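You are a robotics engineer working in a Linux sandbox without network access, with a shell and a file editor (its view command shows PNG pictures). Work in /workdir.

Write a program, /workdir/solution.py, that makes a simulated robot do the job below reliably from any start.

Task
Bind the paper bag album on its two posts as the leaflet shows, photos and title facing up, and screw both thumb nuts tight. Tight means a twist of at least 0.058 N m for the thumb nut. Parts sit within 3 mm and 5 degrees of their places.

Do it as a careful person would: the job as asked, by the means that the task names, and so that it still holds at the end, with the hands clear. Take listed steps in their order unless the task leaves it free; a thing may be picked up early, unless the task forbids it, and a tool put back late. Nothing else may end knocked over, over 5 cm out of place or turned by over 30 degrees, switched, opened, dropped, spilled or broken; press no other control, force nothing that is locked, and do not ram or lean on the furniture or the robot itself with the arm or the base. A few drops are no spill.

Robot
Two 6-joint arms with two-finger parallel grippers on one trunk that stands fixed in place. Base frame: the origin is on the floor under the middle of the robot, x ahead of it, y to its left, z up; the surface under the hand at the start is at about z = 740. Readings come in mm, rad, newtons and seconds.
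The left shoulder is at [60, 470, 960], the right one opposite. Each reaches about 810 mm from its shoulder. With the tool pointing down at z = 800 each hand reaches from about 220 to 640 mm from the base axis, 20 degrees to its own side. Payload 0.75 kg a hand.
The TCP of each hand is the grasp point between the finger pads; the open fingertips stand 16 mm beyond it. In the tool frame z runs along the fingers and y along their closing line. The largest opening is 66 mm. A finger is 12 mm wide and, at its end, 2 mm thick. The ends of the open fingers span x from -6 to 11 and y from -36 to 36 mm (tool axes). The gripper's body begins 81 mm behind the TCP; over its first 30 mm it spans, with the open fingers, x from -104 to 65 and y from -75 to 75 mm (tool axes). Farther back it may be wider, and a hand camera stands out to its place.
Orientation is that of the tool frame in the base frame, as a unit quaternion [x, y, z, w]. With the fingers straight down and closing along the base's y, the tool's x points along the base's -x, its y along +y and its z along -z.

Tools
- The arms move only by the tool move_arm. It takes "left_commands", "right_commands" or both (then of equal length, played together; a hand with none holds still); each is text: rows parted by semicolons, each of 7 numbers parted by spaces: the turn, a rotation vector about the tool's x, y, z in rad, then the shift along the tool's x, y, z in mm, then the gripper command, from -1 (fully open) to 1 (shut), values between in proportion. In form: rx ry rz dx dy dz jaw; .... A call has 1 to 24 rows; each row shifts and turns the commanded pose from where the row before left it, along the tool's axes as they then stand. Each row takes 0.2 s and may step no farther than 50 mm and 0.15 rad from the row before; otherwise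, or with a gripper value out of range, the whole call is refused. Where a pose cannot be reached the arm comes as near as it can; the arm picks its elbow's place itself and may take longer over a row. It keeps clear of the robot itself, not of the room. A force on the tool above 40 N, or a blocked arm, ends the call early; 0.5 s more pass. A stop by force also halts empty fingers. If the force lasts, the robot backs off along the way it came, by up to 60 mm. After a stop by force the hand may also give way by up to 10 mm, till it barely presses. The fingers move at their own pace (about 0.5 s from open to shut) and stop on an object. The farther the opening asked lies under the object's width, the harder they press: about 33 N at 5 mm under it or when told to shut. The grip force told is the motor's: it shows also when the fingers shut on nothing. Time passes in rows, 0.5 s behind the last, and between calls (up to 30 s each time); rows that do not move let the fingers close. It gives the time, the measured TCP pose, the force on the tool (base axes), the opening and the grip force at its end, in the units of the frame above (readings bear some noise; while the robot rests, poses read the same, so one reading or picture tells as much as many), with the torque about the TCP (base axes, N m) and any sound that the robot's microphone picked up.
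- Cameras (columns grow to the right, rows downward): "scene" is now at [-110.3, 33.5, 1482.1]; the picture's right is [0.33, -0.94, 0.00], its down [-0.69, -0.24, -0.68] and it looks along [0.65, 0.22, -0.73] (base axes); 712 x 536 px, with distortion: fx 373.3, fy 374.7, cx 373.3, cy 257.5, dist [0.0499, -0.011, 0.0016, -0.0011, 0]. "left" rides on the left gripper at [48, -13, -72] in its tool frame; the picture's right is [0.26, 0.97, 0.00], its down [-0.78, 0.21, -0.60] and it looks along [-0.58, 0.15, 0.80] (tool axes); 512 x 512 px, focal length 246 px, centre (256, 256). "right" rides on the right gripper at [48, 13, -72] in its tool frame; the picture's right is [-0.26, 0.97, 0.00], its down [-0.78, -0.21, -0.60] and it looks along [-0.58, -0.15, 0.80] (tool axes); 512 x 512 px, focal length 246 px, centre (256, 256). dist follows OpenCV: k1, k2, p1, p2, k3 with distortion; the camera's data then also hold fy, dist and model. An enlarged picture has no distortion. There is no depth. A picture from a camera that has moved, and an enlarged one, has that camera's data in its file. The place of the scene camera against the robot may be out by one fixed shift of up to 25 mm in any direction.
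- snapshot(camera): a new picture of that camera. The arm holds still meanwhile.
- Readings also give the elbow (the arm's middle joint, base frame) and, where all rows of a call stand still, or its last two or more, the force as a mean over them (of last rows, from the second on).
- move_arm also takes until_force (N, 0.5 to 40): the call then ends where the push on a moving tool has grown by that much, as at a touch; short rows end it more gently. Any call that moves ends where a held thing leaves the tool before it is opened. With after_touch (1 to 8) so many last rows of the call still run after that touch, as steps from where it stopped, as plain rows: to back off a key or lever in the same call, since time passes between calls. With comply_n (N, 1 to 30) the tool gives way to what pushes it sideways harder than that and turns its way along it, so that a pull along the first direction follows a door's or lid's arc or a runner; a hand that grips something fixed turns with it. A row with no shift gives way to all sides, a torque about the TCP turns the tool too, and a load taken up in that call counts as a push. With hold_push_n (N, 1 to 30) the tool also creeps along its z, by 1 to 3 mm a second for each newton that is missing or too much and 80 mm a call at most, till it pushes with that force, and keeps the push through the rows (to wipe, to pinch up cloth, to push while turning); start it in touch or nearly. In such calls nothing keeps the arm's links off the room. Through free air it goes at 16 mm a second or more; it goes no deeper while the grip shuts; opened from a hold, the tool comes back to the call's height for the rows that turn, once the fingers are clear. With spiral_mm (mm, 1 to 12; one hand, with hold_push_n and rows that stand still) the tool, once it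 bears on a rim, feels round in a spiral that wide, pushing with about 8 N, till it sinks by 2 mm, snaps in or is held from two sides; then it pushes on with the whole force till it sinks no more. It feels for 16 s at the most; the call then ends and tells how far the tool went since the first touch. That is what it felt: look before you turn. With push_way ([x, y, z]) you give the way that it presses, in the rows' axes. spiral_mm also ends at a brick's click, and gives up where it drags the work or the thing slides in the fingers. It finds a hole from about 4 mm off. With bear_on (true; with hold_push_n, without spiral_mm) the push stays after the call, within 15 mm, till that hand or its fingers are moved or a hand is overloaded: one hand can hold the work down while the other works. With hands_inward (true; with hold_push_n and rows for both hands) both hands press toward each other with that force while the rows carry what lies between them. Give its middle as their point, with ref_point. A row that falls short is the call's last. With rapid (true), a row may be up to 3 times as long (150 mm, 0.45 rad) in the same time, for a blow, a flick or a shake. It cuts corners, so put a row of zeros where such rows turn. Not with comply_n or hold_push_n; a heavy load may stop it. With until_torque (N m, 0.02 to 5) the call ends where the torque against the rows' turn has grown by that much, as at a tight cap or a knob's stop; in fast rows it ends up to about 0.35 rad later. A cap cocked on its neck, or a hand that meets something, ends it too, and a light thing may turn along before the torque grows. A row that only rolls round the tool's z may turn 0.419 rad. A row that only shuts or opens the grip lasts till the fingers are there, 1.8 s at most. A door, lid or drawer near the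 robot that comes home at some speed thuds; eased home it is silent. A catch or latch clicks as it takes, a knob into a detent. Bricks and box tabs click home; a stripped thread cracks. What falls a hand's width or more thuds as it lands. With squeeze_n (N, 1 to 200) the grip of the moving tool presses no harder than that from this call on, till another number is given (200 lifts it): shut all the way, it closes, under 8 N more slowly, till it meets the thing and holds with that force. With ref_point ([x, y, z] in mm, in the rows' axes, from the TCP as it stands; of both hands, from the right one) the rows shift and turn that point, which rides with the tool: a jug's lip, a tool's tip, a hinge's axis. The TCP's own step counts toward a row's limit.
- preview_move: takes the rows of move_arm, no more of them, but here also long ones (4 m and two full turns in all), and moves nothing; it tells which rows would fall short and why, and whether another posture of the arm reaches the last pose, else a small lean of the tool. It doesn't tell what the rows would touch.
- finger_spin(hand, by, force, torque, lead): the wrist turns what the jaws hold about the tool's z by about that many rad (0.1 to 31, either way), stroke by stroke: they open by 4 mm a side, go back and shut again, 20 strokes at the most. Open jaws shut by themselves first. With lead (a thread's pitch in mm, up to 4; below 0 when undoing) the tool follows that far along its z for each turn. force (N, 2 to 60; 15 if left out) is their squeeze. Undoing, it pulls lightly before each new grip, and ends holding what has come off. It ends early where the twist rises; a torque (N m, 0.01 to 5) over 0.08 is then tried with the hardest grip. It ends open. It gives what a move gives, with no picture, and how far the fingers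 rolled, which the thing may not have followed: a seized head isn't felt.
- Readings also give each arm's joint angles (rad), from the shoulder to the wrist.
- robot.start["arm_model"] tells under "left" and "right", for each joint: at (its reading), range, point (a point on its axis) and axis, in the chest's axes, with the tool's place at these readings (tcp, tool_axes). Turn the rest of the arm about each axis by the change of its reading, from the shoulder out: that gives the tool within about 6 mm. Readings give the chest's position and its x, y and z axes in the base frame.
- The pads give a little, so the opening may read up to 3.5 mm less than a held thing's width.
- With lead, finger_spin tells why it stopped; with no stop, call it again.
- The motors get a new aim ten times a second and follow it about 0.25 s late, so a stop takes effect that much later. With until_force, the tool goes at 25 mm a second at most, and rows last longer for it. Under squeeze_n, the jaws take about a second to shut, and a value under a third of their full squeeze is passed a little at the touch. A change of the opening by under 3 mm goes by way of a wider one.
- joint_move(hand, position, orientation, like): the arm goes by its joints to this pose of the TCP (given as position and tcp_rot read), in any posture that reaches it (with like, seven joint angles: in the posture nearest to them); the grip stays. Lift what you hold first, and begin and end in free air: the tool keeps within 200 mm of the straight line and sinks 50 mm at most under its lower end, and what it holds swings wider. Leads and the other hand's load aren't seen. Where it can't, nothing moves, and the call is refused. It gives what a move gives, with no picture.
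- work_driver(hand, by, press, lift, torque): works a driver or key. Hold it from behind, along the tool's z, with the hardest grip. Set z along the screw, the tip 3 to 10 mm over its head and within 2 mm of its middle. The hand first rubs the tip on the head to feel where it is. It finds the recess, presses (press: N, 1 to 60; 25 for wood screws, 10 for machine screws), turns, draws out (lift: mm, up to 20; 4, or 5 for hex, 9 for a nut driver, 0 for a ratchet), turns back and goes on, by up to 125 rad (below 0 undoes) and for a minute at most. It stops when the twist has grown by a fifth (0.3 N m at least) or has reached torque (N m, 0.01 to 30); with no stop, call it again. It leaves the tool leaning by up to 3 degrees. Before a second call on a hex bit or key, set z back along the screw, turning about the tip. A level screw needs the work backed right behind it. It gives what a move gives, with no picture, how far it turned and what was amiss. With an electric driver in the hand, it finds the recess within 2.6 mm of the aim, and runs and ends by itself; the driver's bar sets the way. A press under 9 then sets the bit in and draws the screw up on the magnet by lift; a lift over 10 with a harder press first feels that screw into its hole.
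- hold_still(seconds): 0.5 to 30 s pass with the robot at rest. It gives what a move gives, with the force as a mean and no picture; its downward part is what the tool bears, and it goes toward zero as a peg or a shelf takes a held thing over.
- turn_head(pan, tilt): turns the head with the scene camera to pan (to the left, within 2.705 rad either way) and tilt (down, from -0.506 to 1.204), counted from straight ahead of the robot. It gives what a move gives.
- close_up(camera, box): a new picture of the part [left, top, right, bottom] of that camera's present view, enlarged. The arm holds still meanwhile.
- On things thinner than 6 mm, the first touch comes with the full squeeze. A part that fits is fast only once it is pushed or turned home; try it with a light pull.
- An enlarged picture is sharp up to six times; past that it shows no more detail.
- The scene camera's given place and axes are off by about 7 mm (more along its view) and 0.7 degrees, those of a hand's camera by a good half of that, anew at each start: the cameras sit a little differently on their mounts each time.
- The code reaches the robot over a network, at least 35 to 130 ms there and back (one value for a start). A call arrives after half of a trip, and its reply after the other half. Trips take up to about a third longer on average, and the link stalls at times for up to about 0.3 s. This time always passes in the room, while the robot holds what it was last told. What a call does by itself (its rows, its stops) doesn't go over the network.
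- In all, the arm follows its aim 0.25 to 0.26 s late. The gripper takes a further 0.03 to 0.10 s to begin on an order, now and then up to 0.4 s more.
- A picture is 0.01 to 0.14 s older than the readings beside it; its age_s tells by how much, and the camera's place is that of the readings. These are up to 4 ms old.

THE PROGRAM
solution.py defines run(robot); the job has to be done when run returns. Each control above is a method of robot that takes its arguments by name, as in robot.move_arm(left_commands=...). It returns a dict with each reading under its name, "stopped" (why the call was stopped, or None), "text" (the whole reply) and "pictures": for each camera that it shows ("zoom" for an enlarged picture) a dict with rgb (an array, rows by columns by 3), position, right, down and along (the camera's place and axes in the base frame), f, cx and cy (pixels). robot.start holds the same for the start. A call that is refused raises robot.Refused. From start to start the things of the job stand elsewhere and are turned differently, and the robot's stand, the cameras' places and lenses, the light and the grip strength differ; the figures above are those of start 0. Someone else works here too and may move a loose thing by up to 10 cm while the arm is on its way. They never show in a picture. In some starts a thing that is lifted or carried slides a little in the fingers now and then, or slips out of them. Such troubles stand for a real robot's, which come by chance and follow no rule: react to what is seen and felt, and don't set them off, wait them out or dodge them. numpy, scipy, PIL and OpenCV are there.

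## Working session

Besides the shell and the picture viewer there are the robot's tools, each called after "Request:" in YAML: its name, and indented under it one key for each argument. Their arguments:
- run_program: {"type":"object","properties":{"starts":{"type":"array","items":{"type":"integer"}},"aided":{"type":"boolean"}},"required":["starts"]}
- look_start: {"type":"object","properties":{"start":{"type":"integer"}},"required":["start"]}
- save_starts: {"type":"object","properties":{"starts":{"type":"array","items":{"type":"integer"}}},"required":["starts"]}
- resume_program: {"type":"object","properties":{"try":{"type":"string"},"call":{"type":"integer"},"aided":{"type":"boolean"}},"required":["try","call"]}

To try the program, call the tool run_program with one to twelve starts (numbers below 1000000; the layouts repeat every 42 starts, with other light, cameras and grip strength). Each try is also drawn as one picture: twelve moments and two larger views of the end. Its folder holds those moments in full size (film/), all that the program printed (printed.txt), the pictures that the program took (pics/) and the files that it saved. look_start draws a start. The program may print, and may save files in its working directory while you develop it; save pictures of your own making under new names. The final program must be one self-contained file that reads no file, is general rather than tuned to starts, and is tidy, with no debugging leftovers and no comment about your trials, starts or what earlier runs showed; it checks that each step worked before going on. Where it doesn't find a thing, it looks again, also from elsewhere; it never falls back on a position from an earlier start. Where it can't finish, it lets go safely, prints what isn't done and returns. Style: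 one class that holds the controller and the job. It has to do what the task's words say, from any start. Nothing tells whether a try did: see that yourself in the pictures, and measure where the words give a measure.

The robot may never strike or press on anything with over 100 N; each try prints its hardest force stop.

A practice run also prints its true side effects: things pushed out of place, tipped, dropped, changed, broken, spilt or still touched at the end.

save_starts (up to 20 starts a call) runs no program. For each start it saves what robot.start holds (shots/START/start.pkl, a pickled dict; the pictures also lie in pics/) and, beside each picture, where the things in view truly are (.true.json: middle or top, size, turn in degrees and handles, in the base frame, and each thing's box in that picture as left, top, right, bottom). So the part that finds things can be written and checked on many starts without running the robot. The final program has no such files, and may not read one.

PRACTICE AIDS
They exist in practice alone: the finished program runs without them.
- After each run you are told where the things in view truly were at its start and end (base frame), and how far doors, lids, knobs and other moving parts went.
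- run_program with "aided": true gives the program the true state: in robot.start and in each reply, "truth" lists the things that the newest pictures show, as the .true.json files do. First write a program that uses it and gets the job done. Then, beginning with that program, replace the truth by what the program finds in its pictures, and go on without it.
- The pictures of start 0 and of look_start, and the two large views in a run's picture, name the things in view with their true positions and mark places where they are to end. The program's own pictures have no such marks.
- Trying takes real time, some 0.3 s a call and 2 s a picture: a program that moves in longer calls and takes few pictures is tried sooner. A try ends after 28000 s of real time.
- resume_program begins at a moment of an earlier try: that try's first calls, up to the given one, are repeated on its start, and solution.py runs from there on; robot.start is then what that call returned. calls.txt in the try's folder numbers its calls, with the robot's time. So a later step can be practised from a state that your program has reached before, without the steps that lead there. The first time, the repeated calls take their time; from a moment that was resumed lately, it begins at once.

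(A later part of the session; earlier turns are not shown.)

```bash
cd /workdir; cat src/50_grip.py src/60_hold.py src/70_sheets.py
```

```text
# Half sizes. A strip's and a nut's own frame lies in its middle, z up, a strip's x along it.
STRIP, NUT = np.array([55.0, 8.0, 2.0]), np.array([9.0, 9.0, 6.5])
#FUNC
def part(kind, middle, axes=np.eye(3)):
    return SimpleNamespace(kind=kind, middle=np.array(middle, float), axes=axes)


def bounds(thing):
    """An upright box round a strip or a nut."""
    if thing.kind == 'nut':
        return box(thing.middle, [9, 9, 9 - 2.5 * thing.axes[2, 2] ** 8])
    return box(thing.middle, STRIP + 55 * abs(thing.axes[2, 0]) * Z, np.arctan2(thing.axes[1, 0], thing.axes[0, 0]))
class Part:
    # -------------------------------------------------------- choosing a grip

    @staticmethod
    def grips(kind, shut):
        """Ways to hold a strip or a nut: its middle and axes in the tool's frame, how awkward each is,
        and how much more so for setting it on the posts, when the camera has to see it well.

        The thing may lie askew between the open fingers; it turns straight as they shut.
        """
        pad = np.array([3.5, 0, 16])
        if kind == 'strip':
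            tilt, skew, along = lattice(np.radians([-48, -40, -32, -24, -16, -8, 0, 8, 16, 24, 30, 35, 39]),
                                        np.arange(-3, 4) * 0.3, np.arange(-48, 49, 8)).T
            askew = skew * (not shut)
            axes = about(Y, -tilt) @ about(X, np.pi) @ about(Z, askew)
            up = axes[..., 2]
            middle = pad - (3.5 * abs(up[:, :1]) - 2) * up - along[:, None] * axes[..., 0]
            awkward = abs(tilt) * 2 + abs(skew) * 12 + (along / 30) ** 2
            blind = np.where((tilt > -0.45) & (abs(along) < 41), abs(tilt - 0.35) * 5, np.inf)
            opening = 23 + 8 * abs(askew) + 18 * askew ** 2
        else:
            tilts = np.r_[-54, -51, -45, -40, -35, -30:-8:3, -5, 0, 10, 20, 25, 30, 36, 39]
            tilts = np.r_[tilts, (tilts + 360) % 360 - 180, -110, -90, -70, 70, 90, 110]
            tilt, skew, aside = lattice(np.radians(tilts), np.arange(-2, 3) * 0.19, [-2.5, 0, 2.5]).T
            askew = skew * (not shut)
            axes = about(Y, -tilt) @ about(X, np.pi + askew)
            middle = pad - np.outer(3.5 - 23 * askew ** 2, Z) + np.outer(aside, X)
            awkward = abs(tilt) + abs(skew) * 20 + abs(aside)
            blind = np.where((abs(tilt - 0.45) < 0.3) & (skew == 0), abs(tilt - 0.55) * 9, np.inf)
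            opening = np.full(len(tilt), 25.0)
        return SimpleNamespace(middle=middle, axes=axes, awkward=awkward, blind=blind, skew=skew, opening=opening)

    def reach_cost(self, arm, tcp, axes, opening, without=()):
        """How awkward these tool poses are, with the way down to them; infinite where they can't be had."""
        shape, tcp, axes = tcp.shape[:-1], tcp.reshape(-1, 3), axes.reshape(-1, 3, 3)
        low, high = self.solve(arm, tcp + 1.5 * Z, axes), self.solve(arm, tcp + 35 * Z, axes)
        margin = np.minimum(np.minimum(low, high) - JOINT_LOW, JOINT_HIGH - np.maximum(low, high))
        cost = (np.maximum(1 - margin / [0.3, 0.3, 0.6, 0.4, 0.3, 0.4], 0) ** 2).sum(1) * 8
        good = np.nonzero((margin > [0.1, 0.05, 0.1, 0.1, 0.1, 0.1]).all(1))[0]
        for q, room in ((low, 0), (high, 3)):
            good = good[self.clearance(arm, q[good], opening, without, mate_at=PARKED) > room]
        return np.where(np.isin(np.arange(len(cost)), good), cost, np.inf).reshape(shape)

    def ways_to_hold(self, thing, grips, without):
        """For each arm and grip, the cost of holding a thing that lies so, and the best of its like poses."""
        first, count = thing.axes, 2 if thing.kind == 'strip' else 36
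        if thing.kind == 'nut' and abs(first[2, 2]) < 0.97:
            first, count = frame(first[:, 2], np.cross(Z, first[:, 2])), 2
        alike = first @ about(Z, np.arange(count) * 2 * np.pi / count)
        tool = alike @ grips.axes.transpose(0, 2, 1)[:, None]
        tcp = thing.middle - apply(tool, grips.middle[:, None])
        cost = np.full((2, *tcp.shape[:2]), np.inf)
        for opening in np.unique(grips.opening):
            some = grips.opening == opening
            cost[:, some] = [self.reach_cost(arm, tcp[some], tool[some], opening, without) for arm in self.arms]
        return cost.min(-1), alike[cost.argmin(-1)]

    def resting_places(self, thing, name=None):
        """Poses on the free mat in which a loose thing may be put down to be gripped anew."""
        others = self.obstacles(['board', 'table', name])
        spots = lattice(np.arange(-130, 131, 20), np.arange(-130, 311, 20), [MAT + 2])
        room = distances(spots, others)
        chosen = []
        for spot in spots[np.argsort(-room)][:(room > 30).sum()]:
            if all(norm(spot - other) > 75 for other in chosen):
                chosen.append(spot)
        for x, y, _ in chosen[:7]:
            if thing.kind == 'nut':
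                yield part('nut', [x, y, MAT + NUT[2]], about(X, np.pi * (thing.axes[2, 2] < -0.9)))
            for yaw in np.arange(8) * np.pi / 8:
                line = [x, y, MAT + STRIP[2]] + np.linspace(-55, 55, 13)[:, None] * about(Z, yaw)[:, 0]
                if thing.kind == 'nut':
                    yield part('nut', [x, y, MAT + NUT[0]], about(Z, 2 * yaw) @ about(Y, np.pi / 2))
                elif distances(line, others).min() > 20 and (abs(line[:, :2]) < BOARD).all():
                    yield part('strip', line[6], about(Z, yaw))

    def plan_carry(self, name, goal, halts, direct=True):
        """The first leg of the best way to bring a loose thing to a goal pose, with halts to change the grip."""
        thing = self.loose[name]
        wide, shut = self.grips(thing.kind, False), self.grips(thing.kind, True)
        take, taken = self.ways_to_hold(thing, wide, [name])
        give, given = self.ways_to_hold(goal, shut, [name, 'post0', 'post1'])
        take = take + shut.awkward + 2 * max(self.misses - 1, 0) * self.chance.random(take.shape)
        give = give + shut.blind
        some, stops = np.arange(take.shape[1]), [(goal, give, given)]
        total, which = take + give, np.zeros(take.shape, int)
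        if halts and np.isfinite(take.min()) and (total.min() > 10 or not direct):
            some = np.unique([np.argsort(cost, axis=1)[:, :10] for cost in (take, give + shut.awkward)])
            if thing.kind == 'nut' and thing.axes[2, 2] < 0.9:
                some = np.union1d(some, np.nonzero(shut.skew == 0)[0])
            grips = SimpleNamespace(**{key: values[some] for key, values in vars(shut).items()})
            take, taken, stops = take[:, some], taken[:, some], [(goal, give[:, some], given[:, some])]
            stops += [(place, *self.ways_to_hold(place, grips, [name])) for place in self.resting_places(thing, name)]
            hold = np.array([cost for _, cost, _ in stops])
            rest = np.r_[0, np.full(len(stops) - 1, np.inf)][:, None, None]
            for _ in range(halts):
                rest[1:, 0, 0] = 7 + (hold[1:] + grips.awkward + (hold + rest).min(0)).min((1, 2))
            rest[0] = 0 if direct else np.inf
            total, which = take + (hold + rest).min(0), (hold + rest).argmin(0)
        side, grip = np.unravel_index(total.argmin(), total.shape)
        (place, _, placed), index = stops[which[side, grip]], some[grip]
        return SimpleNamespace(cost=total.min(), name=name, arm=self.arms[side], final=place is goal,
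                               opening=wide.opening[index], wide=part(thing.kind, wide.middle[index], wide.axes[index]),
                               shut=part(thing.kind, shut.middle[index], shut.axes[index]),
                               taken=changed(thing, axes=taken[side, grip]), placed=changed(place, axes=placed[side, grip]))
PAD = np.array([3.5, 0.0, 12.0])
# How far a held part may be from where it is thought to be: along its own axes, then about them.
SLACK = {'sheet': np.array([3, 3, 0.8, 0.025, 0.025, 0.1]), 'strip': np.array([4, 0.5, 0.8, 0.04, 0.07, 0.02])}
#FUNC
def tool_for(thing, held):
    """The tool's pose that gives a held thing this pose."""
    axes = thing.axes @ held.axes.T
    return thing.middle - axes @ held.middle, axes


def corners(kind):
    """Points on a part's outline, in its own frame."""
    if kind == 'sheet':
        return lattice(np.linspace(-58, 58, 7), np.linspace(-115, 11, 7), [-3, 3])
    return lattice(np.linspace(-55, 55, 8), [-8, 8], [-2]) if kind == 'strip' else lattice([-7, 7], [-7, 7], [-6, 6])
class Part:
    # ------------------------------------------------------------ held things

    def carried(self, arm):
        """The pose of what the hand holds."""
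        tcp, axes = self.pose(arm)
        return part(arm.held.kind, tcp + axes @ arm.held.middle, axes @ arm.held.axes)

    def attach(self, arm, thing):
        """Notes that the hand holds a thing that has this pose now."""
        tcp, axes = self.pose(arm)
        arm.held = part(thing.kind, (thing.middle - tcp) @ axes, axes.T @ thing.axes)

    def width(self, arm):
        return self.now[arm.name + '_grip_width']

    def grasp(self, arm, force):
        """Shuts the fingers and gives the width of what they hold."""
        arm.gripped = self.set_jaws(arm, 0, 1, squeeze_n=force)
        return arm.gripped

    def ungrasp(self, arm, width):
        arm.held = None
        self.set_jaws(arm, width, 1)

    def fix_load(self, arm, eye, reach=8):
        """Finds how the held sheet or strip lies in the fingers, by the camera of the given arm."""
        thing, (tcp, axes) = self.carried(arm), self.pose(arm)
        for reach, slack in ((reach, 1), (45 if thing.kind == 'sheet' else 22, 3)):
            view = self.zoom(eye, holes(thing), reach + 5)
            seen, fit = self.see_holes(view, thing, tcp + axes @ PAD, SLACK[thing.kind] * slack, reach)
            if fit > 0.3:
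                return self.attach(arm, seen)
        raise Trouble('the holes of the held %s were not seen' % thing.kind)

    def seat(self, kind, z, tilt=0.0):
        """The pose of a sheet or a strip with its holes round the posts."""
        along = self.posts[1] - self.posts[0]
        return part(kind, [*self.posts.mean(0)[:2], z], about(Z, np.arctan2(along[1], along[0])) @ about(X, -tilt))

    def align(self, arm, goal, **limits):
        return self.settle(arm, goal.middle, goal.axes @ arm.held.axes.T, arm.held.middle, **limits)

    def lower(self, arm, z):
        """Lowers the held part's middle to a height by the shoulder."""
        return self.sink(arm, arm.held.middle, self.carried(arm).middle[2] - z)
#FUNC
class Part:
    # ------------------------------------------------------- pages and cover

    def plan_sheet(self, slot):
        """A sheet as it stands in the rack, and how the right hand holds it best: by its free corner."""
        arm, cover = self.right, slot == 4
        sheet = part('sheet', [SLOTS[slot], RACK, 770 if cover else 767], np.stack([Y, -Z, -X], 1))
        slant, side = lattice(np.radians(np.arange(35, 81, 5)), [1, -1]).T
        axes = frame(np.outer(np.sin(slant), Y) - np.outer(np.cos(slant), Z), np.outer(side, X))
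        tcp = sheet.middle + [0, -45 if cover else -42, 103 if cover else 100] + 0 * axes[..., 2]
        grips = [part('sheet', (sheet.middle - p) @ R, R.T @ sheet.axes) for p, R in zip(tcp, axes)]
        seat = self.seat('sheet', TIPS - 4, 0.12)
        over, turned = map(np.array, zip(*[tool_for(seat, grip) for grip in grips]))
        cost = (self.reach_cost(arm, tcp, axes, 28, ['sheet%d' % slot]) + self.reach_cost(arm, over, turned, 12, ['stack'])
                + self.reach_cost(arm, over - 45 * turned[..., 2], turned, 12) + 3 * abs(slant - 1.05) - side)
        return sheet, grips[cost.argmin()]

    def watch_posts(self):
        """Sets the left camera over the posts, measures them and tells what lies uppermost between them."""
        for distance, leeway in ((175, 0.3), (210, 0.8), (150, 0.6)):
            posture = self.viewpoint(self.left, self.posts, distance, unit(Z + 0.25 * Y), leeway, ('post0', 'post1'))
            if posture is not None:
                self.travel(self.left, posture)
                self.look(self.left)
                uppermost = self.fix_posts(self.left)
                if uppermost:
                    return uppermost
        raise Trouble('the posts were not seen')

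    def fix_posts(self, eye):
        view = self.zoom(eye, self.posts, 14)
        posts, fit = self.see_posts(view, 4)
        if fit < 0.25:
            return None
        self.posts = posts
        spine = posts.mean(0) + lattice(np.arange(-25, 26, 5), [-2, 0, 2], [self.top - TIPS])
        tints = cv2.remap(tint_of(view), project(view, spine)[None].astype(np.float32), None, cv2.INTER_LINEAR)[0]
        kinds = np.where(tints[:, 1] < -0.3, 'page', np.where(tints[:, 0] > 0.17, 'cover', 'strip'))
        return max(('page', 'cover', 'strip'), key=lambda kind: (kinds == kind).sum())

    def draw_sheet(self, slot):
        """Takes a sheet out of the rack."""
        if 'sheet%d' % slot not in self.things:
            raise Trouble('a sheet was lost on its way')
        arm, (sheet, grip), self.drawn = self.right, self.plan_sheet(slot), slot
        tcp, axes = tool_for(sheet, grip)
        self.set_jaws(arm, 30, 1)
        self.travel(arm, self.solve(arm, tcp - 50 * axes[:, 2], axes))
        self.look(arm)
        self.glide(arm, tcp, axes, pace=0.5)
        self.settle(arm, tcp, axes, np.zeros(3), 1.2, (-2, 2), tries=2)
        if not 0.8 < self.grasp(arm, 200) < 11:
            raise Trouble('no sheet was gripped')
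        del self.things['sheet%d' % slot]
        self.attach(arm, sheet)
        self.glide(arm, tcp + 30 * Z, axes, pace=0.3)
        self.glide(arm, tcp + (50 if slot == 4 else 140) * Z, axes, pace=0.7)

    def thread(self, arm, eye, tilt):
        """Brings the holes of the held part over the posts and onto them."""
        kind = arm.held.kind
        for attempt in range(5):
            goal = self.seat(kind, TIPS + 1, tilt)
            self.align(arm, goal, within=2.5, above=(5, 12), tries=3)
            self.fix_load(arm, eye)
            self.align(arm, goal, within=0.7, above=(2.5, 11))
            self.lower(arm, TIPS - 2)
            self.glide(arm, *tool_for(self.seat(kind, TIPS - 5, tilt), arm.held), pace=0.1, learn=False)
            self.fix_load(arm, eye)
            miss = holes(self.carried(arm)) - self.posts
            if (norm(miss[:, :2]) < 3.5).all() and (miss[:, 2] < 1).all():
                return
            self.glide(arm, *tool_for(self.seat(kind, TIPS + 8, tilt), arm.held), pace=0.2, learn=False)
        raise Trouble('the holes did not go onto the posts')

    def add_layer(self):
        self.top += 4
        self.things['stack'] = block(*ALBUM, self.top + 3)

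    def return_sheet(self):
        """Stands the held sheet back in its slot."""
        arm = self.right
        tcp, axes = tool_for(self.plan_sheet(self.drawn)[0], arm.held)
        self.travel(arm, self.solve(arm, tcp + 45 * Z, axes))
        self.look(arm)
        self.settle(arm, tcp + 25 * Z, axes, np.zeros(3), 0.8, (-2, 5))
        self.glide(arm, tcp + 2 * Z, axes, pace=0.2)
        self.ungrasp(arm, 30)
        self.glide(arm, tcp - 50 * axes[:, 2], axes, pace=0.4)
        self.things['sheet%d' % self.drawn] = standing(self.drawn)

    def bind_sheet(self, number, again):
        arm, slot, (kind, tilt) = self.right, self.slots[number], ('cover', 0.15) if number == 4 else ('page', 0.1)
        if (again or not number) and self.watch_posts() == kind:
            return self.add_layer()
        if arm.held is None:
            self.draw_sheet(slot)
        tcp, axes = tool_for(self.seat('sheet', TIPS + 24, tilt), arm.held)
        self.travel(arm, self.solve(arm, tcp - 14 * Y, axes))
        self.look(self.left)
        self.fix_load(arm, self.left, 25)
        self.thread(arm, self.left, tilt)
        self.ungrasp(arm, 14)
        tcp, axes = self.pose(arm)
        self.glide(arm, tcp - 45 * axes[:, 2], axes, pace=0.4)
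        if self.fix_posts(self.left) != kind:
            raise Trouble('the %s does not lie on the posts' % kind)
        self.add_layer()
```

```bash
cd /workdir; cat src/75_loose.py src/80_nuts.py src/90_job.py
```

```text
#FUNC
class Part:
    # ----------------------------------------------------------- loose things

    def choose(self, names, goal, direct=True):
        """The plan for the one of these loose things that is easiest to bring to a goal, if need be by a tight way."""
        for halts, self.caution, dearest in ((0, 1.0, 10), (2, 1.0, 1e3), (2, 0.2, 1e3), (2, -0.6, 1e3))[not direct:]:
            plans = [self.plan_carry(name, goal, halts, direct) for name in names]
            self.caution, plan = 1.0, min(plans, key=lambda plan: plan.cost, default=None)
            if plan is not None and plan.cost < dearest:
                return plan
        return None

    def approach(self, plan):
        """Brings the open hand over a loose thing and looks whether it still lies there."""
        arm, strip = plan.arm, plan.taken.kind == 'strip'
        self.park(self.other(arm))
        self.set_jaws(arm, plan.opening, 1)
        tcp, axes = tool_for(plan.taken, plan.wide)
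        self.travel(arm, self.solve(arm, tcp + 35 * Z, axes))
        self.look(arm)
        view = self.zoom(arm, self.outline_of(self.eye(arm), plan.taken)[:, 0], 12)
        seen, fit, share = self.see_loose(view, plan.taken, 5 if strip else 3, 0.06 * strip, [plan.name])
        if share < 0.3:
            return True
        plan.taken = seen
        if strip:
            return fit > 0.45 and self.is_white(view, seen)
        return fit > 0.28 and (norm(at_height(view, self.brass(view), seen.middle[2]) - seen.middle) < 10).any()

    def take(self, plan):
        """Grips a loose thing and lifts it; tells whether it is held."""
        arm, thing, point = plan.arm, plan.taken, plan.wide.middle
        tcp, axes = tool_for(thing, plan.wide)
        self.glide(arm, tcp + 16 * Z, axes, pace=0.4)
        self.settle(arm, thing.middle + 16 * Z, axes, point, 1.5, (-4, 4), tries=2)
        self.glide(arm, tcp + 2 * Z, axes, pace=0.2)
        self.settle(arm, thing.middle, axes, point, 1.5, (0, 6), (0.04, 0.04, 0.03), tries=2)
        self.sink(arm, point, self.slopes(arm, point)[1][2] - thing.middle[2] + (thing.kind == 'strip'))
        if not 12 < self.grasp(arm, 14) < 23:
            self.release(arm, plan.opening)
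            return False
        self.attach(arm, thing)
        middle = plan.shut.middle + (arm.held.middle - point) * [1, 0, 1]
        arm.held = part(thing.kind, middle, arm.held.axes @ plan.wide.axes.T @ plan.shut.axes)
        self.glide(arm, tcp + (35 if tcp[2] < 800 else max(880 - tcp[2], 25)) * Z, axes, pace=0.4)
        return True

    def release(self, arm, width):
        """Opens the fingers and lifts them clear."""
        self.ungrasp(arm, width)
        tcp, _ = self.pose(arm)
        self.glide(arm, tcp + (35 if tcp[2] < 800 else max(890 - tcp[2], 25)) * Z, pace=0.5)

    def put_down(self, arm, place):
        tcp, axes = tool_for(place, arm.held)
        self.travel(arm, self.solve(arm, tcp + 35 * Z, axes))
        self.look(arm)
        self.glide(arm, tcp + 3 * Z, axes, pace=0.3)
        self.lower(arm, place.middle[2] - 0.5)
        self.release(arm, 26)

    def put_aside(self, arm):
        """Lays the held strip or nut on the free mat, wherever that is handiest."""
        grip = SimpleNamespace(middle=arm.held.middle[None], axes=arm.held.axes[None], opening=np.array([26.0]))
        found, side, held, arm.held = [], int(arm is self.right), arm.held, None
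        for place in self.resting_places(changed(held, axes=DOWN @ held.axes)):
            cost, axes = self.ways_to_hold(changed(place, middle=place.middle + 2 * Z), grip, [])
            found.append((cost[side, 0], changed(place, axes=axes[side, 0])))
        arm.held, (cost, place) = held, min(found, key=lambda each: each[0])
        if not np.isfinite(cost):
            raise Trouble('there is no place to put a %s down' % held.kind)
        self.put_down(arm, place)

    def carry(self, plan):
        """Takes a loose thing and, if the plan is only a first leg, puts it down again; tells whether it is held."""
        self.misses += 1
        try:
            taken = self.approach(plan) and self.take(plan)
        finally:
            del self.loose[plan.name]
        self.misses *= not taken
        if taken and not plan.final:
            self.put_down(plan.arm, plan.placed)
        return plan.arm.held is not None

    def fetch(self, goal, needed):
        """Takes a strip or a nut in a grip that suits the goal; gives the arm and the pose to give the thing there."""
        for attempt in range(8):
            if attempt or len(self.known(goal.kind)) < needed:
                self.search(goal.kind, needed)
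            plan = self.choose(self.known(goal.kind), goal)
            if plan is None:
                raise Trouble('no loose %s was found within reach' % goal.kind)
            if self.carry(plan):
                return plan.arm, plan.placed
        raise Trouble('no %s could be taken' % goal.kind)

    def free_nuts(self, again):
        """Moves to the open mat any nut that the grown album would put out of reach."""
        goal = part('nut', [*self.posts[1, :2], STARTED])
        for _ in range(4):
            self.search('nut', 2)
            self.things['stack'] = block(*ALBUM, 846)
            hemmed = [name for name in self.known('nut')
                      if self.loose[name].middle[0] > NEST[0][1] and self.plan_carry(name, goal, 2).cost > 14]
            del self.things['stack']
            plan = self.choose(hemmed, goal, direct=False)
            if plan is None:
                return
            self.carry(plan)

    def bind_strip(self, needed, again):
        if again and self.watch_posts() == 'strip':
            return self.add_layer()
        arm, placed = self.fetch(self.seat('strip', TIPS - 4), needed)
        if placed.axes[0, 0] < 0:
            arm.held.axes = arm.held.axes @ about(Z, np.pi)
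        self.travel(arm, self.solve(arm, *tool_for(self.seat('strip', TIPS + 16), arm.held)))
        self.look(arm)
        self.thread(arm, arm, 0)
        self.glide(arm, *tool_for(self.seat('strip', min(self.top + 8, TIPS - 6)), arm.held), pace=0.25, learn=False)
        self.release(arm, 24)
        if arm is self.right:
            self.park(arm)
        if self.watch_posts() != 'strip':
            raise Trouble('a strip does not lie on the posts')
        self.add_layer()
# The height of a nut's middle when it rests on a post's tip, when it has sunk to the thread, and when it is tight.
PERCHED, STARTED, SEATED, LEAD = TIPS + 6.5, TIPS + 2.8, TIPS - 2.3, 0.8
# While it is turned: the pads' height, how much lower they are told to go, the strokes' step and a twist that is ample.
GRIPPED, PRESS, STEP, FIRM = TIPS - 0.5, 11.0, np.pi / 36, 0.15
#FUNC
class Part:
    # --------------------------------------------------------------- the nuts

    def fix_post(self, view, index):
        tip = self.posts[index]
        pixels, fit = self.sightings(view, self.post_outline(view, tip, TIPS - self.top), tip, 3.5, 1)
        if fit.sum() < 0.25:
            raise Trouble('a post was not seen')
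        self.posts[index] = at_height(view, pixels[0], TIPS)

    def fix_nut(self, arm, view):
        """Finds where the held nut is, by the hand's own camera."""
        nut, found = self.carried(arm), []
        view = shrunk(view, 2)
        for rise in np.arange(-3.0, 3.1):
            guess = changed(nut, middle=nut.middle + rise * unit(view.p - nut.middle))
            pixels, fit = self.sightings(view, self.outline_of(view, guess), guess.middle, 6, 1)
            found += [(worth - 0.004 * rise ** 2, at_height(view, pixel, guess.middle[2])) for pixel, worth in zip(pixels, fit)]
        fit, middle = max(found, key=lambda each: each[0], default=(0, None))
        if fit < 0.2:
            raise Trouble('the held nut was not seen')
        self.attach(arm, changed(nut, middle=middle))

    def set_nut(self, arm, index, axes):
        """Lowers the held nut onto a post, till it rests on the thread."""
        back = -17 * unit((axes @ arm.held.axes.T)[:, 0] * [1, 1, 0])

        def over(z, aside=0):
            return part('nut', np.r_[self.posts[index, :2], z] + aside, axes)

        self.travel(arm, self.solve(arm, *tool_for(over(PERCHED + 14, back), arm.held)))
        for attempt in range(5):
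            self.look(arm)
            self.align(arm, over(PERCHED, back), within=2.5, above=(4, 10), tries=2)
            view = self.zoom(arm, [self.posts[index], self.carried(arm).middle], 15)
            self.fix_post(view, index)
            self.fix_nut(arm, view)
            self.align(arm, over(PERCHED), within=0.6, above=(2.5, 9), tries=8)
            self.lower(arm, STARTED - 0.5)
            self.lower(arm, STARTED - 1.5)
            self.fix_nut(arm, self.zoom(arm, [self.carried(arm).middle], 15))
            miss = self.carried(arm).middle - over(STARTED).middle
            if norm(miss[:2]) < 1.3 and miss[2] < 2.2:
                return self.release(arm, 28)
            self.glide(arm, self.pose(arm)[0] + 12 * Z, pace=0.2, learn=False)
        raise Trouble('a nut did not go onto its post')

    def plan_stroke(self, middle, without):
        """The arm, and the tool's axes along the handiest stroke that turns a nut down."""
        found = []
        for tilt in np.radians([20, -20, 28, -28, 36, -36, 44, -44, -51]):
            axes = about(Z, -STEP * np.arange(108)) @ about(X, np.pi) @ about(Y, tilt)
            tcp = middle - axes @ PAD
            for arm in self.arms:
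                cost = self.reach_cost(arm, tcp, axes, 28, without)
                cost[1:][abs(np.diff(self.solve(arm, tcp, axes), axis=0)).max(1) > 0.25] = np.inf
                for length in (9, 18):
                    worst = np.lib.stride_tricks.sliding_window_view(cost, length + 1).max(1)
                    first = worst.argmin()
                    found.append((np.log(length) - 1.2 * abs(tilt) - 0.12 * worst[first], arm, axes[first:first + length + 1]))
        worth, arm, axes = max(found, key=lambda each: each[0])
        if not np.isfinite(worth):
            raise Trouble('a nut cannot be turned from anywhere')
        return arm, axes

    def turn_nut(self, arm, middle, axes, hard):
        """One stroke, with the fingertips pressing the cover down; gives the highest twist that was felt."""
        def postures(depth, some):
            return self.solve(arm, middle - depth * Z - some @ PAD, some)

        self.settle(arm, middle, axes[0], PAD, 2.0, (-3, 3), (0.06, 0.06, 0.1), 3)
        if not 14 < self.grasp(arm, 6) < 20:
            raise Trouble('a nut is not on its post')
        depth, twists = PRESS + 3 * hard, []
        if hard:
            self.follow(arm, postures(depth, axes[:1]), learn=False)
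            self.set_jaws(arm, 0, 3, squeeze_n=200)
        for some in np.array_split(axes[1:], 3 if hard else 1):
            self.follow(arm, postures(depth, some), 0.5 if hard else 0.8, learn=False)
            twists.append(self.now[arm.name + '_ft_torque'] @ some[-1, :, 2] / some[-1, 2, 2])
        self.set_jaws(arm, 27, 1)
        self.follow(arm, postures(0, axes[::-1]), learn=False)
        return max(twists)

    def screw_nut(self, index, turns):
        """Runs a nut down its post with a light grip, then turns it with the hardest; tells whether it came fast."""
        middle = np.r_[self.posts[index, :2], GRIPPED]
        arm, axes = self.plan_stroke(middle, ['post%d' % index, 'stack'])
        self.park(self.other(arm))
        self.set_jaws(arm, 27, 1)
        tcp = middle - axes[0] @ PAD
        self.travel(arm, self.solve(arm, tcp + 32 * Z, axes[0]))
        self.look(arm)
        self.glide(arm, tcp + 18 * Z, axes[0], pace=0.4)
        self.settle(arm, tcp + 18 * Z, axes[0], np.zeros(3), 1.5, (-3, 3), tries=2)
        self.glide(arm, tcp, axes[0], pace=0.2)
        for _ in range(round(turns * 2 * np.pi / STEP / (len(axes) - 1))):
            self.turn_nut(arm, middle, axes, False)
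        firm = []
        while len(firm) < 24 and not (sum(firm[-4:]) >= 3 and firm[-1]):
            firm.append(self.turn_nut(arm, middle, axes[:10], True) >= FIRM)
        self.release(arm, 27)
        return sum(firm) >= 3

    def nut_height(self, index):
        """The height of the nut on a post, as a slanting look shows it; None if there is no nut."""
        nut = part('nut', [*self.posts[index, :2], SEATED + 2])
        arm, _ = self.look_at([nut.middle + 7 * Z], 150, ['post0', 'post1'], unit(Z + 0.9 * Y))
        if arm is None:
            raise Trouble('a post cannot be looked at')
        view = shrunk(self.zoom(arm, [nut.middle], 25), 2)
        pixels, fit = self.sightings(view, self.outline_of(view, nut), nut.middle, 6, 1)
        if fit.sum() < 0.3:
            return None
        way = rays(view, pixels[0])
        middle = view.p + way * ((nut.middle - view.p)[:2] @ way[:2]) / (way[:2] @ way[:2])
        return middle[2] if norm((middle - nut.middle)[:2]) < 3 else None

    def fasten(self, index, again):
        """Puts a nut on a post and screws it tight."""
        height = self.nut_height(index) if again else None
        if height is None:
            arm, placed = self.fetch(part('nut', [*self.posts[index, :2], STARTED]), 1 + index)
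            self.set_nut(arm, index, placed.axes)
            height = STARTED
        self.things['post%d' % index] = box([*self.posts[index, :2], TIPS], [9, 9, 10])
        firm = self.screw_nut(index, (height - SEATED) / LEAD + 0.6)
        height = self.nut_height(index)
        if not firm or height is None or height > SEATED + 2.5:
            raise Trouble('a nut did not come tight')
#FUNC
class Part:
    # ----------------------------------------------------------------- the job

    def prepare(self, again):
        """Finds the board and what lies on it, and learns how the arms stand to it."""
        if self.slots is None:
            self.things = {'table': block((200, 900), (-900, 900), 890)}
            for arm in self.arms:
                arm.state[ORIGIN] = 0
                self.take_up(arm)
            for arm in self.arms:
                self.park(arm)
            origin = self.find_board()
            for arm in self.arms:
                arm.state[ORIGIN] = origin
            self.furnish(origin)
            self.slots = self.order_of_slots()
        self.survey()
        for arm in (self.right, self.left):
            self.park(self.other(arm))
            self.calibrate(arm)

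    def draw_back(self):
        """Lifts the hands into free air, lays aside a strip or a nut that they hold, and parks them."""
        for arm in self.arms:
            if arm.held is None and arm.jaw > 0.9:
                self.ungrasp(arm, 27)
            tcp, _ = self.pose(arm)
            if tcp[2] < 890 or arm.held is not None and arm.held.kind == 'sheet':
                self.glide(arm, tcp + np.clip(900 - tcp[2], 45, 60) * Z, pace=0.3, learn=False)
        for arm in sorted(self.arms, key=lambda arm: arm.held is not None):
            if arm.held is not None and arm.held.kind != 'sheet':
                self.put_aside(arm)
            self.park(arm)

    def achieve(self, step, *arguments):
        """Does a step; after a mishap it draws back, and the step looks how far it has got and goes on."""
        for again in range(5):
            try:
                if again:
                    self.draw_back()
                return step(*arguments, again)
            except Exception:
                if again == 4:
                    raise

    def let_go(self):
        """Leaves both hands empty and clear of the work."""
        self.draw_back()
        if self.right.held is not None:
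            self.return_sheet()
            self.park(self.right)

    def work(self):
        steps = [('finding the parts', self.prepare), ('finding the nuts', self.free_nuts)]
        for i, colour in enumerate(PAGES):
            steps += [('the %s page' % colour, self.bind_sheet, i), ('spacer strip %d' % (i + 1), self.bind_strip, 4 - i)]
        steps += [('the front cover', self.bind_sheet, 4), ('the far nut', self.fasten, 1), ('the near nut', self.fasten, 0)]
        try:
            while steps:
                self.achieve(*steps[0][1:])
                del steps[0]
        except Exception as trouble:
            print('Not done: %s (%s).' % (', '.join(step[0] for step in steps), trouble))
        try:
            self.let_go()
        except Exception as trouble:
            print('The hands could not be brought clear (%s).' % trouble)
#TAIL
def run(robot):
    AlbumBinder(robot).work()
```

```bash
cd /workdir; cat dev/devbot.py dev/full.py dev/ck.py dev/ed.py dev/sv.py; ls runs | tail -15
```

```text
import sys,pickle,os,time,traceback
from core import *
from PIL import Image
np.set_printoptions(precision=2,suppress=True,linewidth=200)
D=np.radians
class Dev(AlbumBinder):
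    def __init__(s,robot,resume=None):
        s.n=0; s.log=[]; s.truth=robot.start.get('truth'); s.out=open('out.txt','w',buffering=1)
        if resume:
            s.__dict__.update(pickle.load(open(resume,'rb'))); s.robot=robot
            if 'left_position' in robot.start: s.now=robot.start
        else: super().__init__(robot)
        s.t0=time.time()
        if s.truth and not resume: s.B=np.zeros(3); any('board' in t['name'] for t in s.truth) and s.trueB()
    quiet=loud=False; lastfit=None; limit=1150
    def say(s,*a): s.quiet or print(s.n,*a,file=s.out)
    def call(s,control,**k):
        if s.n>s.limit: s.quiet=False; s.say('GIVE UP'); s.save(); raise SystemExit
        r=super().call(control,**k); s.n+=1
        if r.get('truth'): s.truth=r['truth']
        s.log.append((s.n,control,k,{a:b for a,b in r.items() if a!='pictures'},[(a.aim,a.state) for a in s.arms]))
        if r.get('sound') or 'sound' in r['text'] or 'heard' in r['text']: s.quiet=False; s.say('SOUND',[l for l in r['text'].split('\n') if 'sound' in l or 'heard' in l])
        if r['stopped'] or 'reach' in r['text']: s.quiet=False; s.say('STOP',r['stopped'],r['text'][:200].replace('\n',' | '))
        return r
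    def keep(s,view,name):
        pickle.dump(view,open('v%04d_%s.pkl'%(s.n,name),'wb')); return view
    def look(s,arm,*a,**k):
        s.surprise=-1; p0=s.pose(arm)[0]; v=super().look(arm,*a,**k); s.say('look',arm.name,v.fixed,'%.1f'%s.surprise,s.pose(arm)[0]-p0)
        v.q=s.joints(arm); v.tool=s.pose(arm); return s.keep(v,arm.name)
    def zoom(s,arm,*a,**k):
        v=super().zoom(arm,*a,**k); v.tool=s.pose(arm); return s.keep(v,arm.name+'z')
    def check(s,name):
        pickle.dump({k:v for k,v in s.__dict__.items() if k not in('robot','out','log')},open('ck_%s.pkl'%name,'wb')); s.say('CHECK',name); s.save()
    def save(s): pickle.dump(s.log,open('log.pkl','wb'))
    def true(s,name):
        return [dict(t,at=np.array(t['centre'])-s.B) for t in s.truth if name in t['name']]
    def aided_origin(s):
        B=[t for t in s.truth if 'board' in t['name']][0]['centre']; s.B=np.array([B[0],B[1],0.])
        for a in s.arms: a.state[ORIGIN]=s.B-[1.5,0,0]; a.doubt[16,16]=a.doubt[17,17]=4
    def jump(s,arm,p,R,**k):
        q=s.solve(arm,np.array(p,float),R)
        if (q<JOINT_LOW).any() or (q>JOINT_HIGH).any(): s.say('LIMIT',p,q); return False
        return s.follow(arm,np.linspace(s.joints(arm),q,40)[1:],**k)
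    def count_squares(s,v):
        p=v.p.copy(); r=super().count_squares(v); s.say('  squares',r,(v.p-p)/25.4); return r
    def scene(s,P): return s.keep(super().scene(P),'scene')
    def see_nut(s,*a):
        x=super().see_nut(*a); s.say('  see_nut',x and (x.middle,x.axes[:,2],round(x.worth,2))); return x
    def fix_nut(s,arm,v):
        m=arm.held.middle; super().fix_nut(arm,v); s.say('  held nut',arm.held.middle-m,'rel',(s.carried(arm).middle-s.posts).ravel())
    def fix_post(s,v,i):
        m=s.posts[i].copy(); super().fix_post(v,i); s.say('  post moved',s.posts[i]-m)
    def fix_posts(s,*a):
        r=super().fix_posts(*a); s.say('  uppermost',r); return r
    def survey(s):
        super().survey(); s.say('  survey',*['%s%s'%(t.kind[0],t.middle.round().astype(int).tolist()) for t in s.loose.values()])
    def choose(s,*a,**k):
        p=super().choose(*a,**k)
        if p: s.say('  plan',p.name,p.arm.name,'%.1f'%p.cost,'final' if p.final else p.placed.middle,p.taken.middle,'tool',tool_for(p.taken,p.wide)[1][:,2],'skew %.2f'%norm(turn_of(p.wide.axes.T@p.shut.axes)))
        return p
    def achieve(s,step,*a):
        def logged(*a):
            s.say('STEP',step.__name__,a,'t',s.now['t'],'real %.0f'%(time.time()-s.t0))
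            try: return step(*a)
            except Exception as e:
                s.say('TROUBLE',repr(e),' < '.join('%s:%d'%(f.name,f.lineno) for f in traceback.extract_tb(e.__traceback__)[:0:-1] if 'core' in f.filename)); s.scene_zoom([0,0,790],330); s.dump(); s.save(); raise
        super().achieve(logged,*a); s.check(step.__name__+''.join(map(str,a)))
    def draw_back(s):
        try: super().draw_back()
        except Exception as e: s.say('TROUBLE in draw_back',repr(e),' < '.join('%s:%d'%(f.name,f.lineno) for f in traceback.extract_tb(e.__traceback__)[:0:-1] if 'core' in f.filename)); raise
    def dump(s):
        if s.truth: s.say('  TRUTH',*['%s%s y%d t%d;'%(t['name'].split()[-1],t['at'].astype(int).tolist(),t['yaw'],t['tilt']) for t in s.true('') if 'yaw' in t and 'leaflet' not in t['name']])
    def turn_nut(s,arm,middle,axes,hard):
        s.quiet=True
        try: t=super().turn_nut(arm,middle,axes,hard)
        finally: s.quiet=False
        if hard: s.say('  hard %.2f'%t,s.slopes(arm,PAD)[1]-middle)
        return t
    def plan_stroke(s,*a):
        arm,axes=super().plan_stroke(*a); s.say('  stroke',arm.name,len(axes)*5-5,axes[0][:,2]); return arm,axes
    def nut_height(s,i):
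        h=super().nut_height(i); s.say('  nut height',h,s.lastfit)
        if s.truth: s.say('  TRUE',[(t['at'].tolist(),t['foot_top_z'],t['tilt']) for n in ('nut','back cover') for t in s.true(n) if t['at'][2]>790])
        return h
    def sightings(s,*a):
        r=super().sightings(*a); s.lastfit=r[1]; return r
    def approach(s,plan):
        s.loud=True
        try: r=super().approach(plan)
        finally: s.loud=False
        if not r: s.say('  NOT THERE'); s.dump()
        return r
    def take(s,plan):
        r=super().take(plan)
        if not r: s.say('  MISSED'); s.dump()
        return r
    def trueB(s):
        B=[t for t in s.truth if 'board' in t['name']][0]['centre']; s.B=np.array([B[0],B[1],0.])
    def state(s,arm,tag=''):
        p,R=s.pose(arm); n=arm.name
        s.say(tag,n,'t',s.now['t'],p,'z',R[:,2],'w',s.now[n+'_grip_width'],s.now[n+'_gripper_force'],'F',s.now[n+'_ft_force'])
    def scene_zoom(s,P,mm,name='scene'):
        return s.scene(np.array(P)+lattice([-mm,mm],[-mm,mm],[0])*.7)
    def why(s,arm,q,opening=None,without=()):
        keep=s.things,s.loose; th={**s.things,**{k:bounds(t) for k,t in s.loose.items()}}; out={}
        s.things={}; s.loose={}; base=out['mate']=s.clearance(arm,q,opening).min()
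        for k in th:
            if k in without: continue
            s.things={k:th[k]}; c=s.clearance(arm,q,opening).min()
            if c<min(base,25): out[k]=c
        s.things,s.loose=keep
        return {k:round(float(v),1) for k,v in out.items()}
    def true_loose(s):
        out=[]
        for t in s.true('strip'): out.append(part('strip',np.r_[t['at'][:2],np.mean(t['foot_top_z'])],about(Z,D(t['yaw']+90))))
        for t in s.true('nut'): out.append(part('nut',np.r_[t['at'][:2],np.mean(t['foot_top_z'])+(0.2 if t['tilt']==90 else 0)],about(Z,D(t['yaw']))@about(Y,D(t['tilt']))))
        return [changed(o,worth=2) for o in out if o.middle[2]<800]
    def aided_survey(s):
        s.loose={'%s%d'%(t.kind,i):t for i,t in enumerate(s.true_loose())}
    def see_holes(s,view,thing,*a):
        t,fit=super().see_holes(view,thing,*a); s.say('  holes fit %.2f'%fit,'moved',(holes(t)-holes(thing)).ravel(),'rel',(holes(t)-s.posts).ravel()); return t,fit
    def see_posts(s,*a,**k):
        p,fit=super().see_posts(*a,**k); s.say('  posts fit %.2f'%fit,p[:,:2].ravel()); return p,fit
    def settle(s,*a,**k):
        n=s.n; e=super().settle(*a,**k); s.say('  settle %.2f in %d'%(e,s.n-n)); return e
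    def set_jaws(s,arm,w,*a,**k):
        t=s.now['t']; r=super().set_jaws(arm,w,*a,**k); s.say('  jaws',w,'->',r,s.now[arm.name+'_gripper_force'],'dt %.1f'%(s.now['t']-t)); return r
    def show_true(s,name):
        s.say('  TRUE',[(t['at'].tolist(),t['yaw'],t['tilt']) for n in (name,'back cover') for t in s.true(n) if abs(t['at'][0]-40)<70 and abs(t['at'][1])<90 and t['at'][2]>790])
    def see_loose(s,view,thing,*a,**k):
        t,fit,share=super().see_loose(view,thing,*a,**k); s.loud and s.say('  loose fit %.2f share %.2f'%(fit,share),t.middle,'moved',t.middle-thing.middle,'%.1f'%np.degrees(turn_of(t.axes@thing.axes.T)[2])); return t,fit,share
import sys; sys.path.insert(0,'/workdir/dev')
from devbot import *
def run(robot):
    b=Dev(robot); b.work(); b.scene_zoom([40,0,830],110); b.dump(); b.check('end')
import sys,os; sys.path.insert(0,'/workdir/dev'); os.chdir('/tmp')
from devbot import *
import glob,types
def load(run,name):
    d=glob.glob('/workdir/runs/%s'%run)[0]; b=Dev(types.SimpleNamespace(start={}),'%s/ck_%s.pkl'%(d,name)); b.say=lambda *a:print(*a); b.dir=d; return b
def log(run): return pickle.load(open('/workdir/runs/%s/log.pkl'%run,'rb'))
def view(run,n): return pickle.load(open(glob.glob('/workdir/runs/%s/v%04d*'%(run,n))[0],'rb'))
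def sub(p,old,new,cnt=1):
    p='/workdir/'+p; t=open(p).read(); assert t.count(old)>=1,(p,old); open(p,'w').write(t.replace(old,new) if cnt==0 else t.replace(old,new,cnt))
def cut(p,a,b,new):
    p='/workdir/'+p; t=open(p).read(); i=t.index(a); j=t.index(b,i) if b else len(t); open(p,'w').write(t[:i]+new+t[j:])
import sys,glob,pickle
sys.path.insert(0,'/workdir/dev')
from show import *
run=glob.glob('/workdir/runs/%s*'%sys.argv[1])[0]
fs=[f for a in sys.argv[4:] for f in sorted(glob.glob(run+'/v%s*.pkl'%(a.zfill(4) if a.isdigit() else a)))]
tile([label(pickle.load(open(f,'rb')).rgb,f.split('/')[-1][1:-4]) for f in fs],int(sys.argv[2]),scale=float(sys.argv[3]))
030_start1
031_start1
032_start24
033_start42
033_start45
033_start47
033_start51
033_start58
033_start59
033_start62
033_start64
033_start66
033_start69
033_start75
033_start82
```

```bash
cd /workdir/runs; grep -E "STEP|TROUBLE|TRUTH|survey|plan |see_nut|MISSED|NOT THERE" 033_start66/out.txt | cut -c1-330 | head -70
```

```text
0 STEP prepare (0,) t 0.0 real 0
11   survey s[-84, 119, 760] n[14, 111, 764] s[-128, 264, 760] s[67, 268, 760] s[136, 273, 760]
35 STEP free_nuts (0,) t 53.3 real 59
39   survey s[-84, 119, 760] s[-117, 199, 760] n[14, 111, 764] s[67, 268, 760] s[136, 273, 760]
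42   see_nut (array([ 14.82, 111.1 , 764.5 ]), array([0., 0., 1.]), np.float32(1.52))
47   see_nut (array([118.59, -11.83, 764.5 ]), array([0., 0., 1.]), np.float32(1.41))
47 STEP bind_sheet (0, 0) t 67.3 real 89
73 STEP bind_strip (4, 0) t 111.1 real 129
73   plan strip5 left 0.9 final [-83.9  119.12 760.  ] tool [ 0.24  0.13 -0.96] skew 0.00
98 STEP bind_sheet (1, 0) t 151.0 real 167
120 STEP bind_strip (3, 0) t 183.7 real 201
120   plan strip6 left 0.9 final [-116.63  199.1   760.  ] tool [ 0.12  0.25 -0.96] skew 0.00
147 STEP bind_sheet (2, 0) t 220.9 real 237
166 STEP bind_strip (2, 0) t 251.6 real 278
166   plan strip8 left 0.9 final [ 67.09 268.05 760.  ] tool [ 0.03  0.27 -0.96] skew 0.00
194 STEP bind_sheet (3, 0) t 288.9 real 319
216 STEP bind_strip (1, 0) t 320.7 real 358
216   plan strip9 left 0.9 final [135.55 273.3  760.  ] tool [ 0.01 -0.28 -0.96] skew 0.00
244 STEP bind_sheet (4, 0) t 367.5 real 398
267 STEP fasten (1, 0) t 400.1 real 437
267   plan nut7 left 0.8 final [ 14.82 111.1  764.5 ] tool [-0.32 -0.38 -0.87] skew 0.00
527 STEP fasten (0, 0) t 901.9 real 1238
527 TROUBLE RuntimeError('no loose nut was found within reach') fetch:1607 < fasten:1764
529 STEP fasten (0, 1) t 915.0 real 1253
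532 TROUBLE RuntimeError('no loose nut was found within reach') fetch:1607 < fasten:1764
535 STEP fasten (0, 2) t 932.9 real 1271
538 TROUBLE RuntimeError('no loose nut was found within reach') fetch:1607 < fasten:1764
541 STEP fasten (0, 3) t 950.1 real 1289
544 TROUBLE RuntimeError('no loose nut was found within reach') fetch:1607 < fasten:1764
545   TRUTH page[40, 0, 810] y-90 t0; strip[39, 52, 828] y-90 t0; page[41, 0, 818] y-89 t0; strip[41, 52, 836] y-90 t0; page[40, 0, 826] y-90 t0; strip[39, 52, 812] y-89 t0; page[41, 0, 834] y-90 t0; strip[40, 52, 820] y-89 t0; cover[41, 1, 840] y-90 t0; nut[119, -12, 765] y176 t0; nut[75, 52, 848] y-133 t0; cover[40, 0, 826] y-
546 STEP fasten (0, 4) t 965.7 real 1306
549 TROUBLE RuntimeError('no loose nut was found within reach') fetch:1607 < fasten:1764
553   TRUTH page[40, 0, 810] y-90 t0; strip[39, 52, 828] y-90 t0; page[41, 0, 818] y-89 t0; strip[41, 52, 836] y-90 t0; page[40, 0, 826] y-90 t0; strip[39, 52, 812] y-89 t0; page[41, 0, 834] y-90 t0; strip[40, 52, 820] y-89 t0; cover[41, 1, 840] y-90 t0; nut[119, -12, 765] y176 t0; nut[75, 52, 848] y-133 t0;
```

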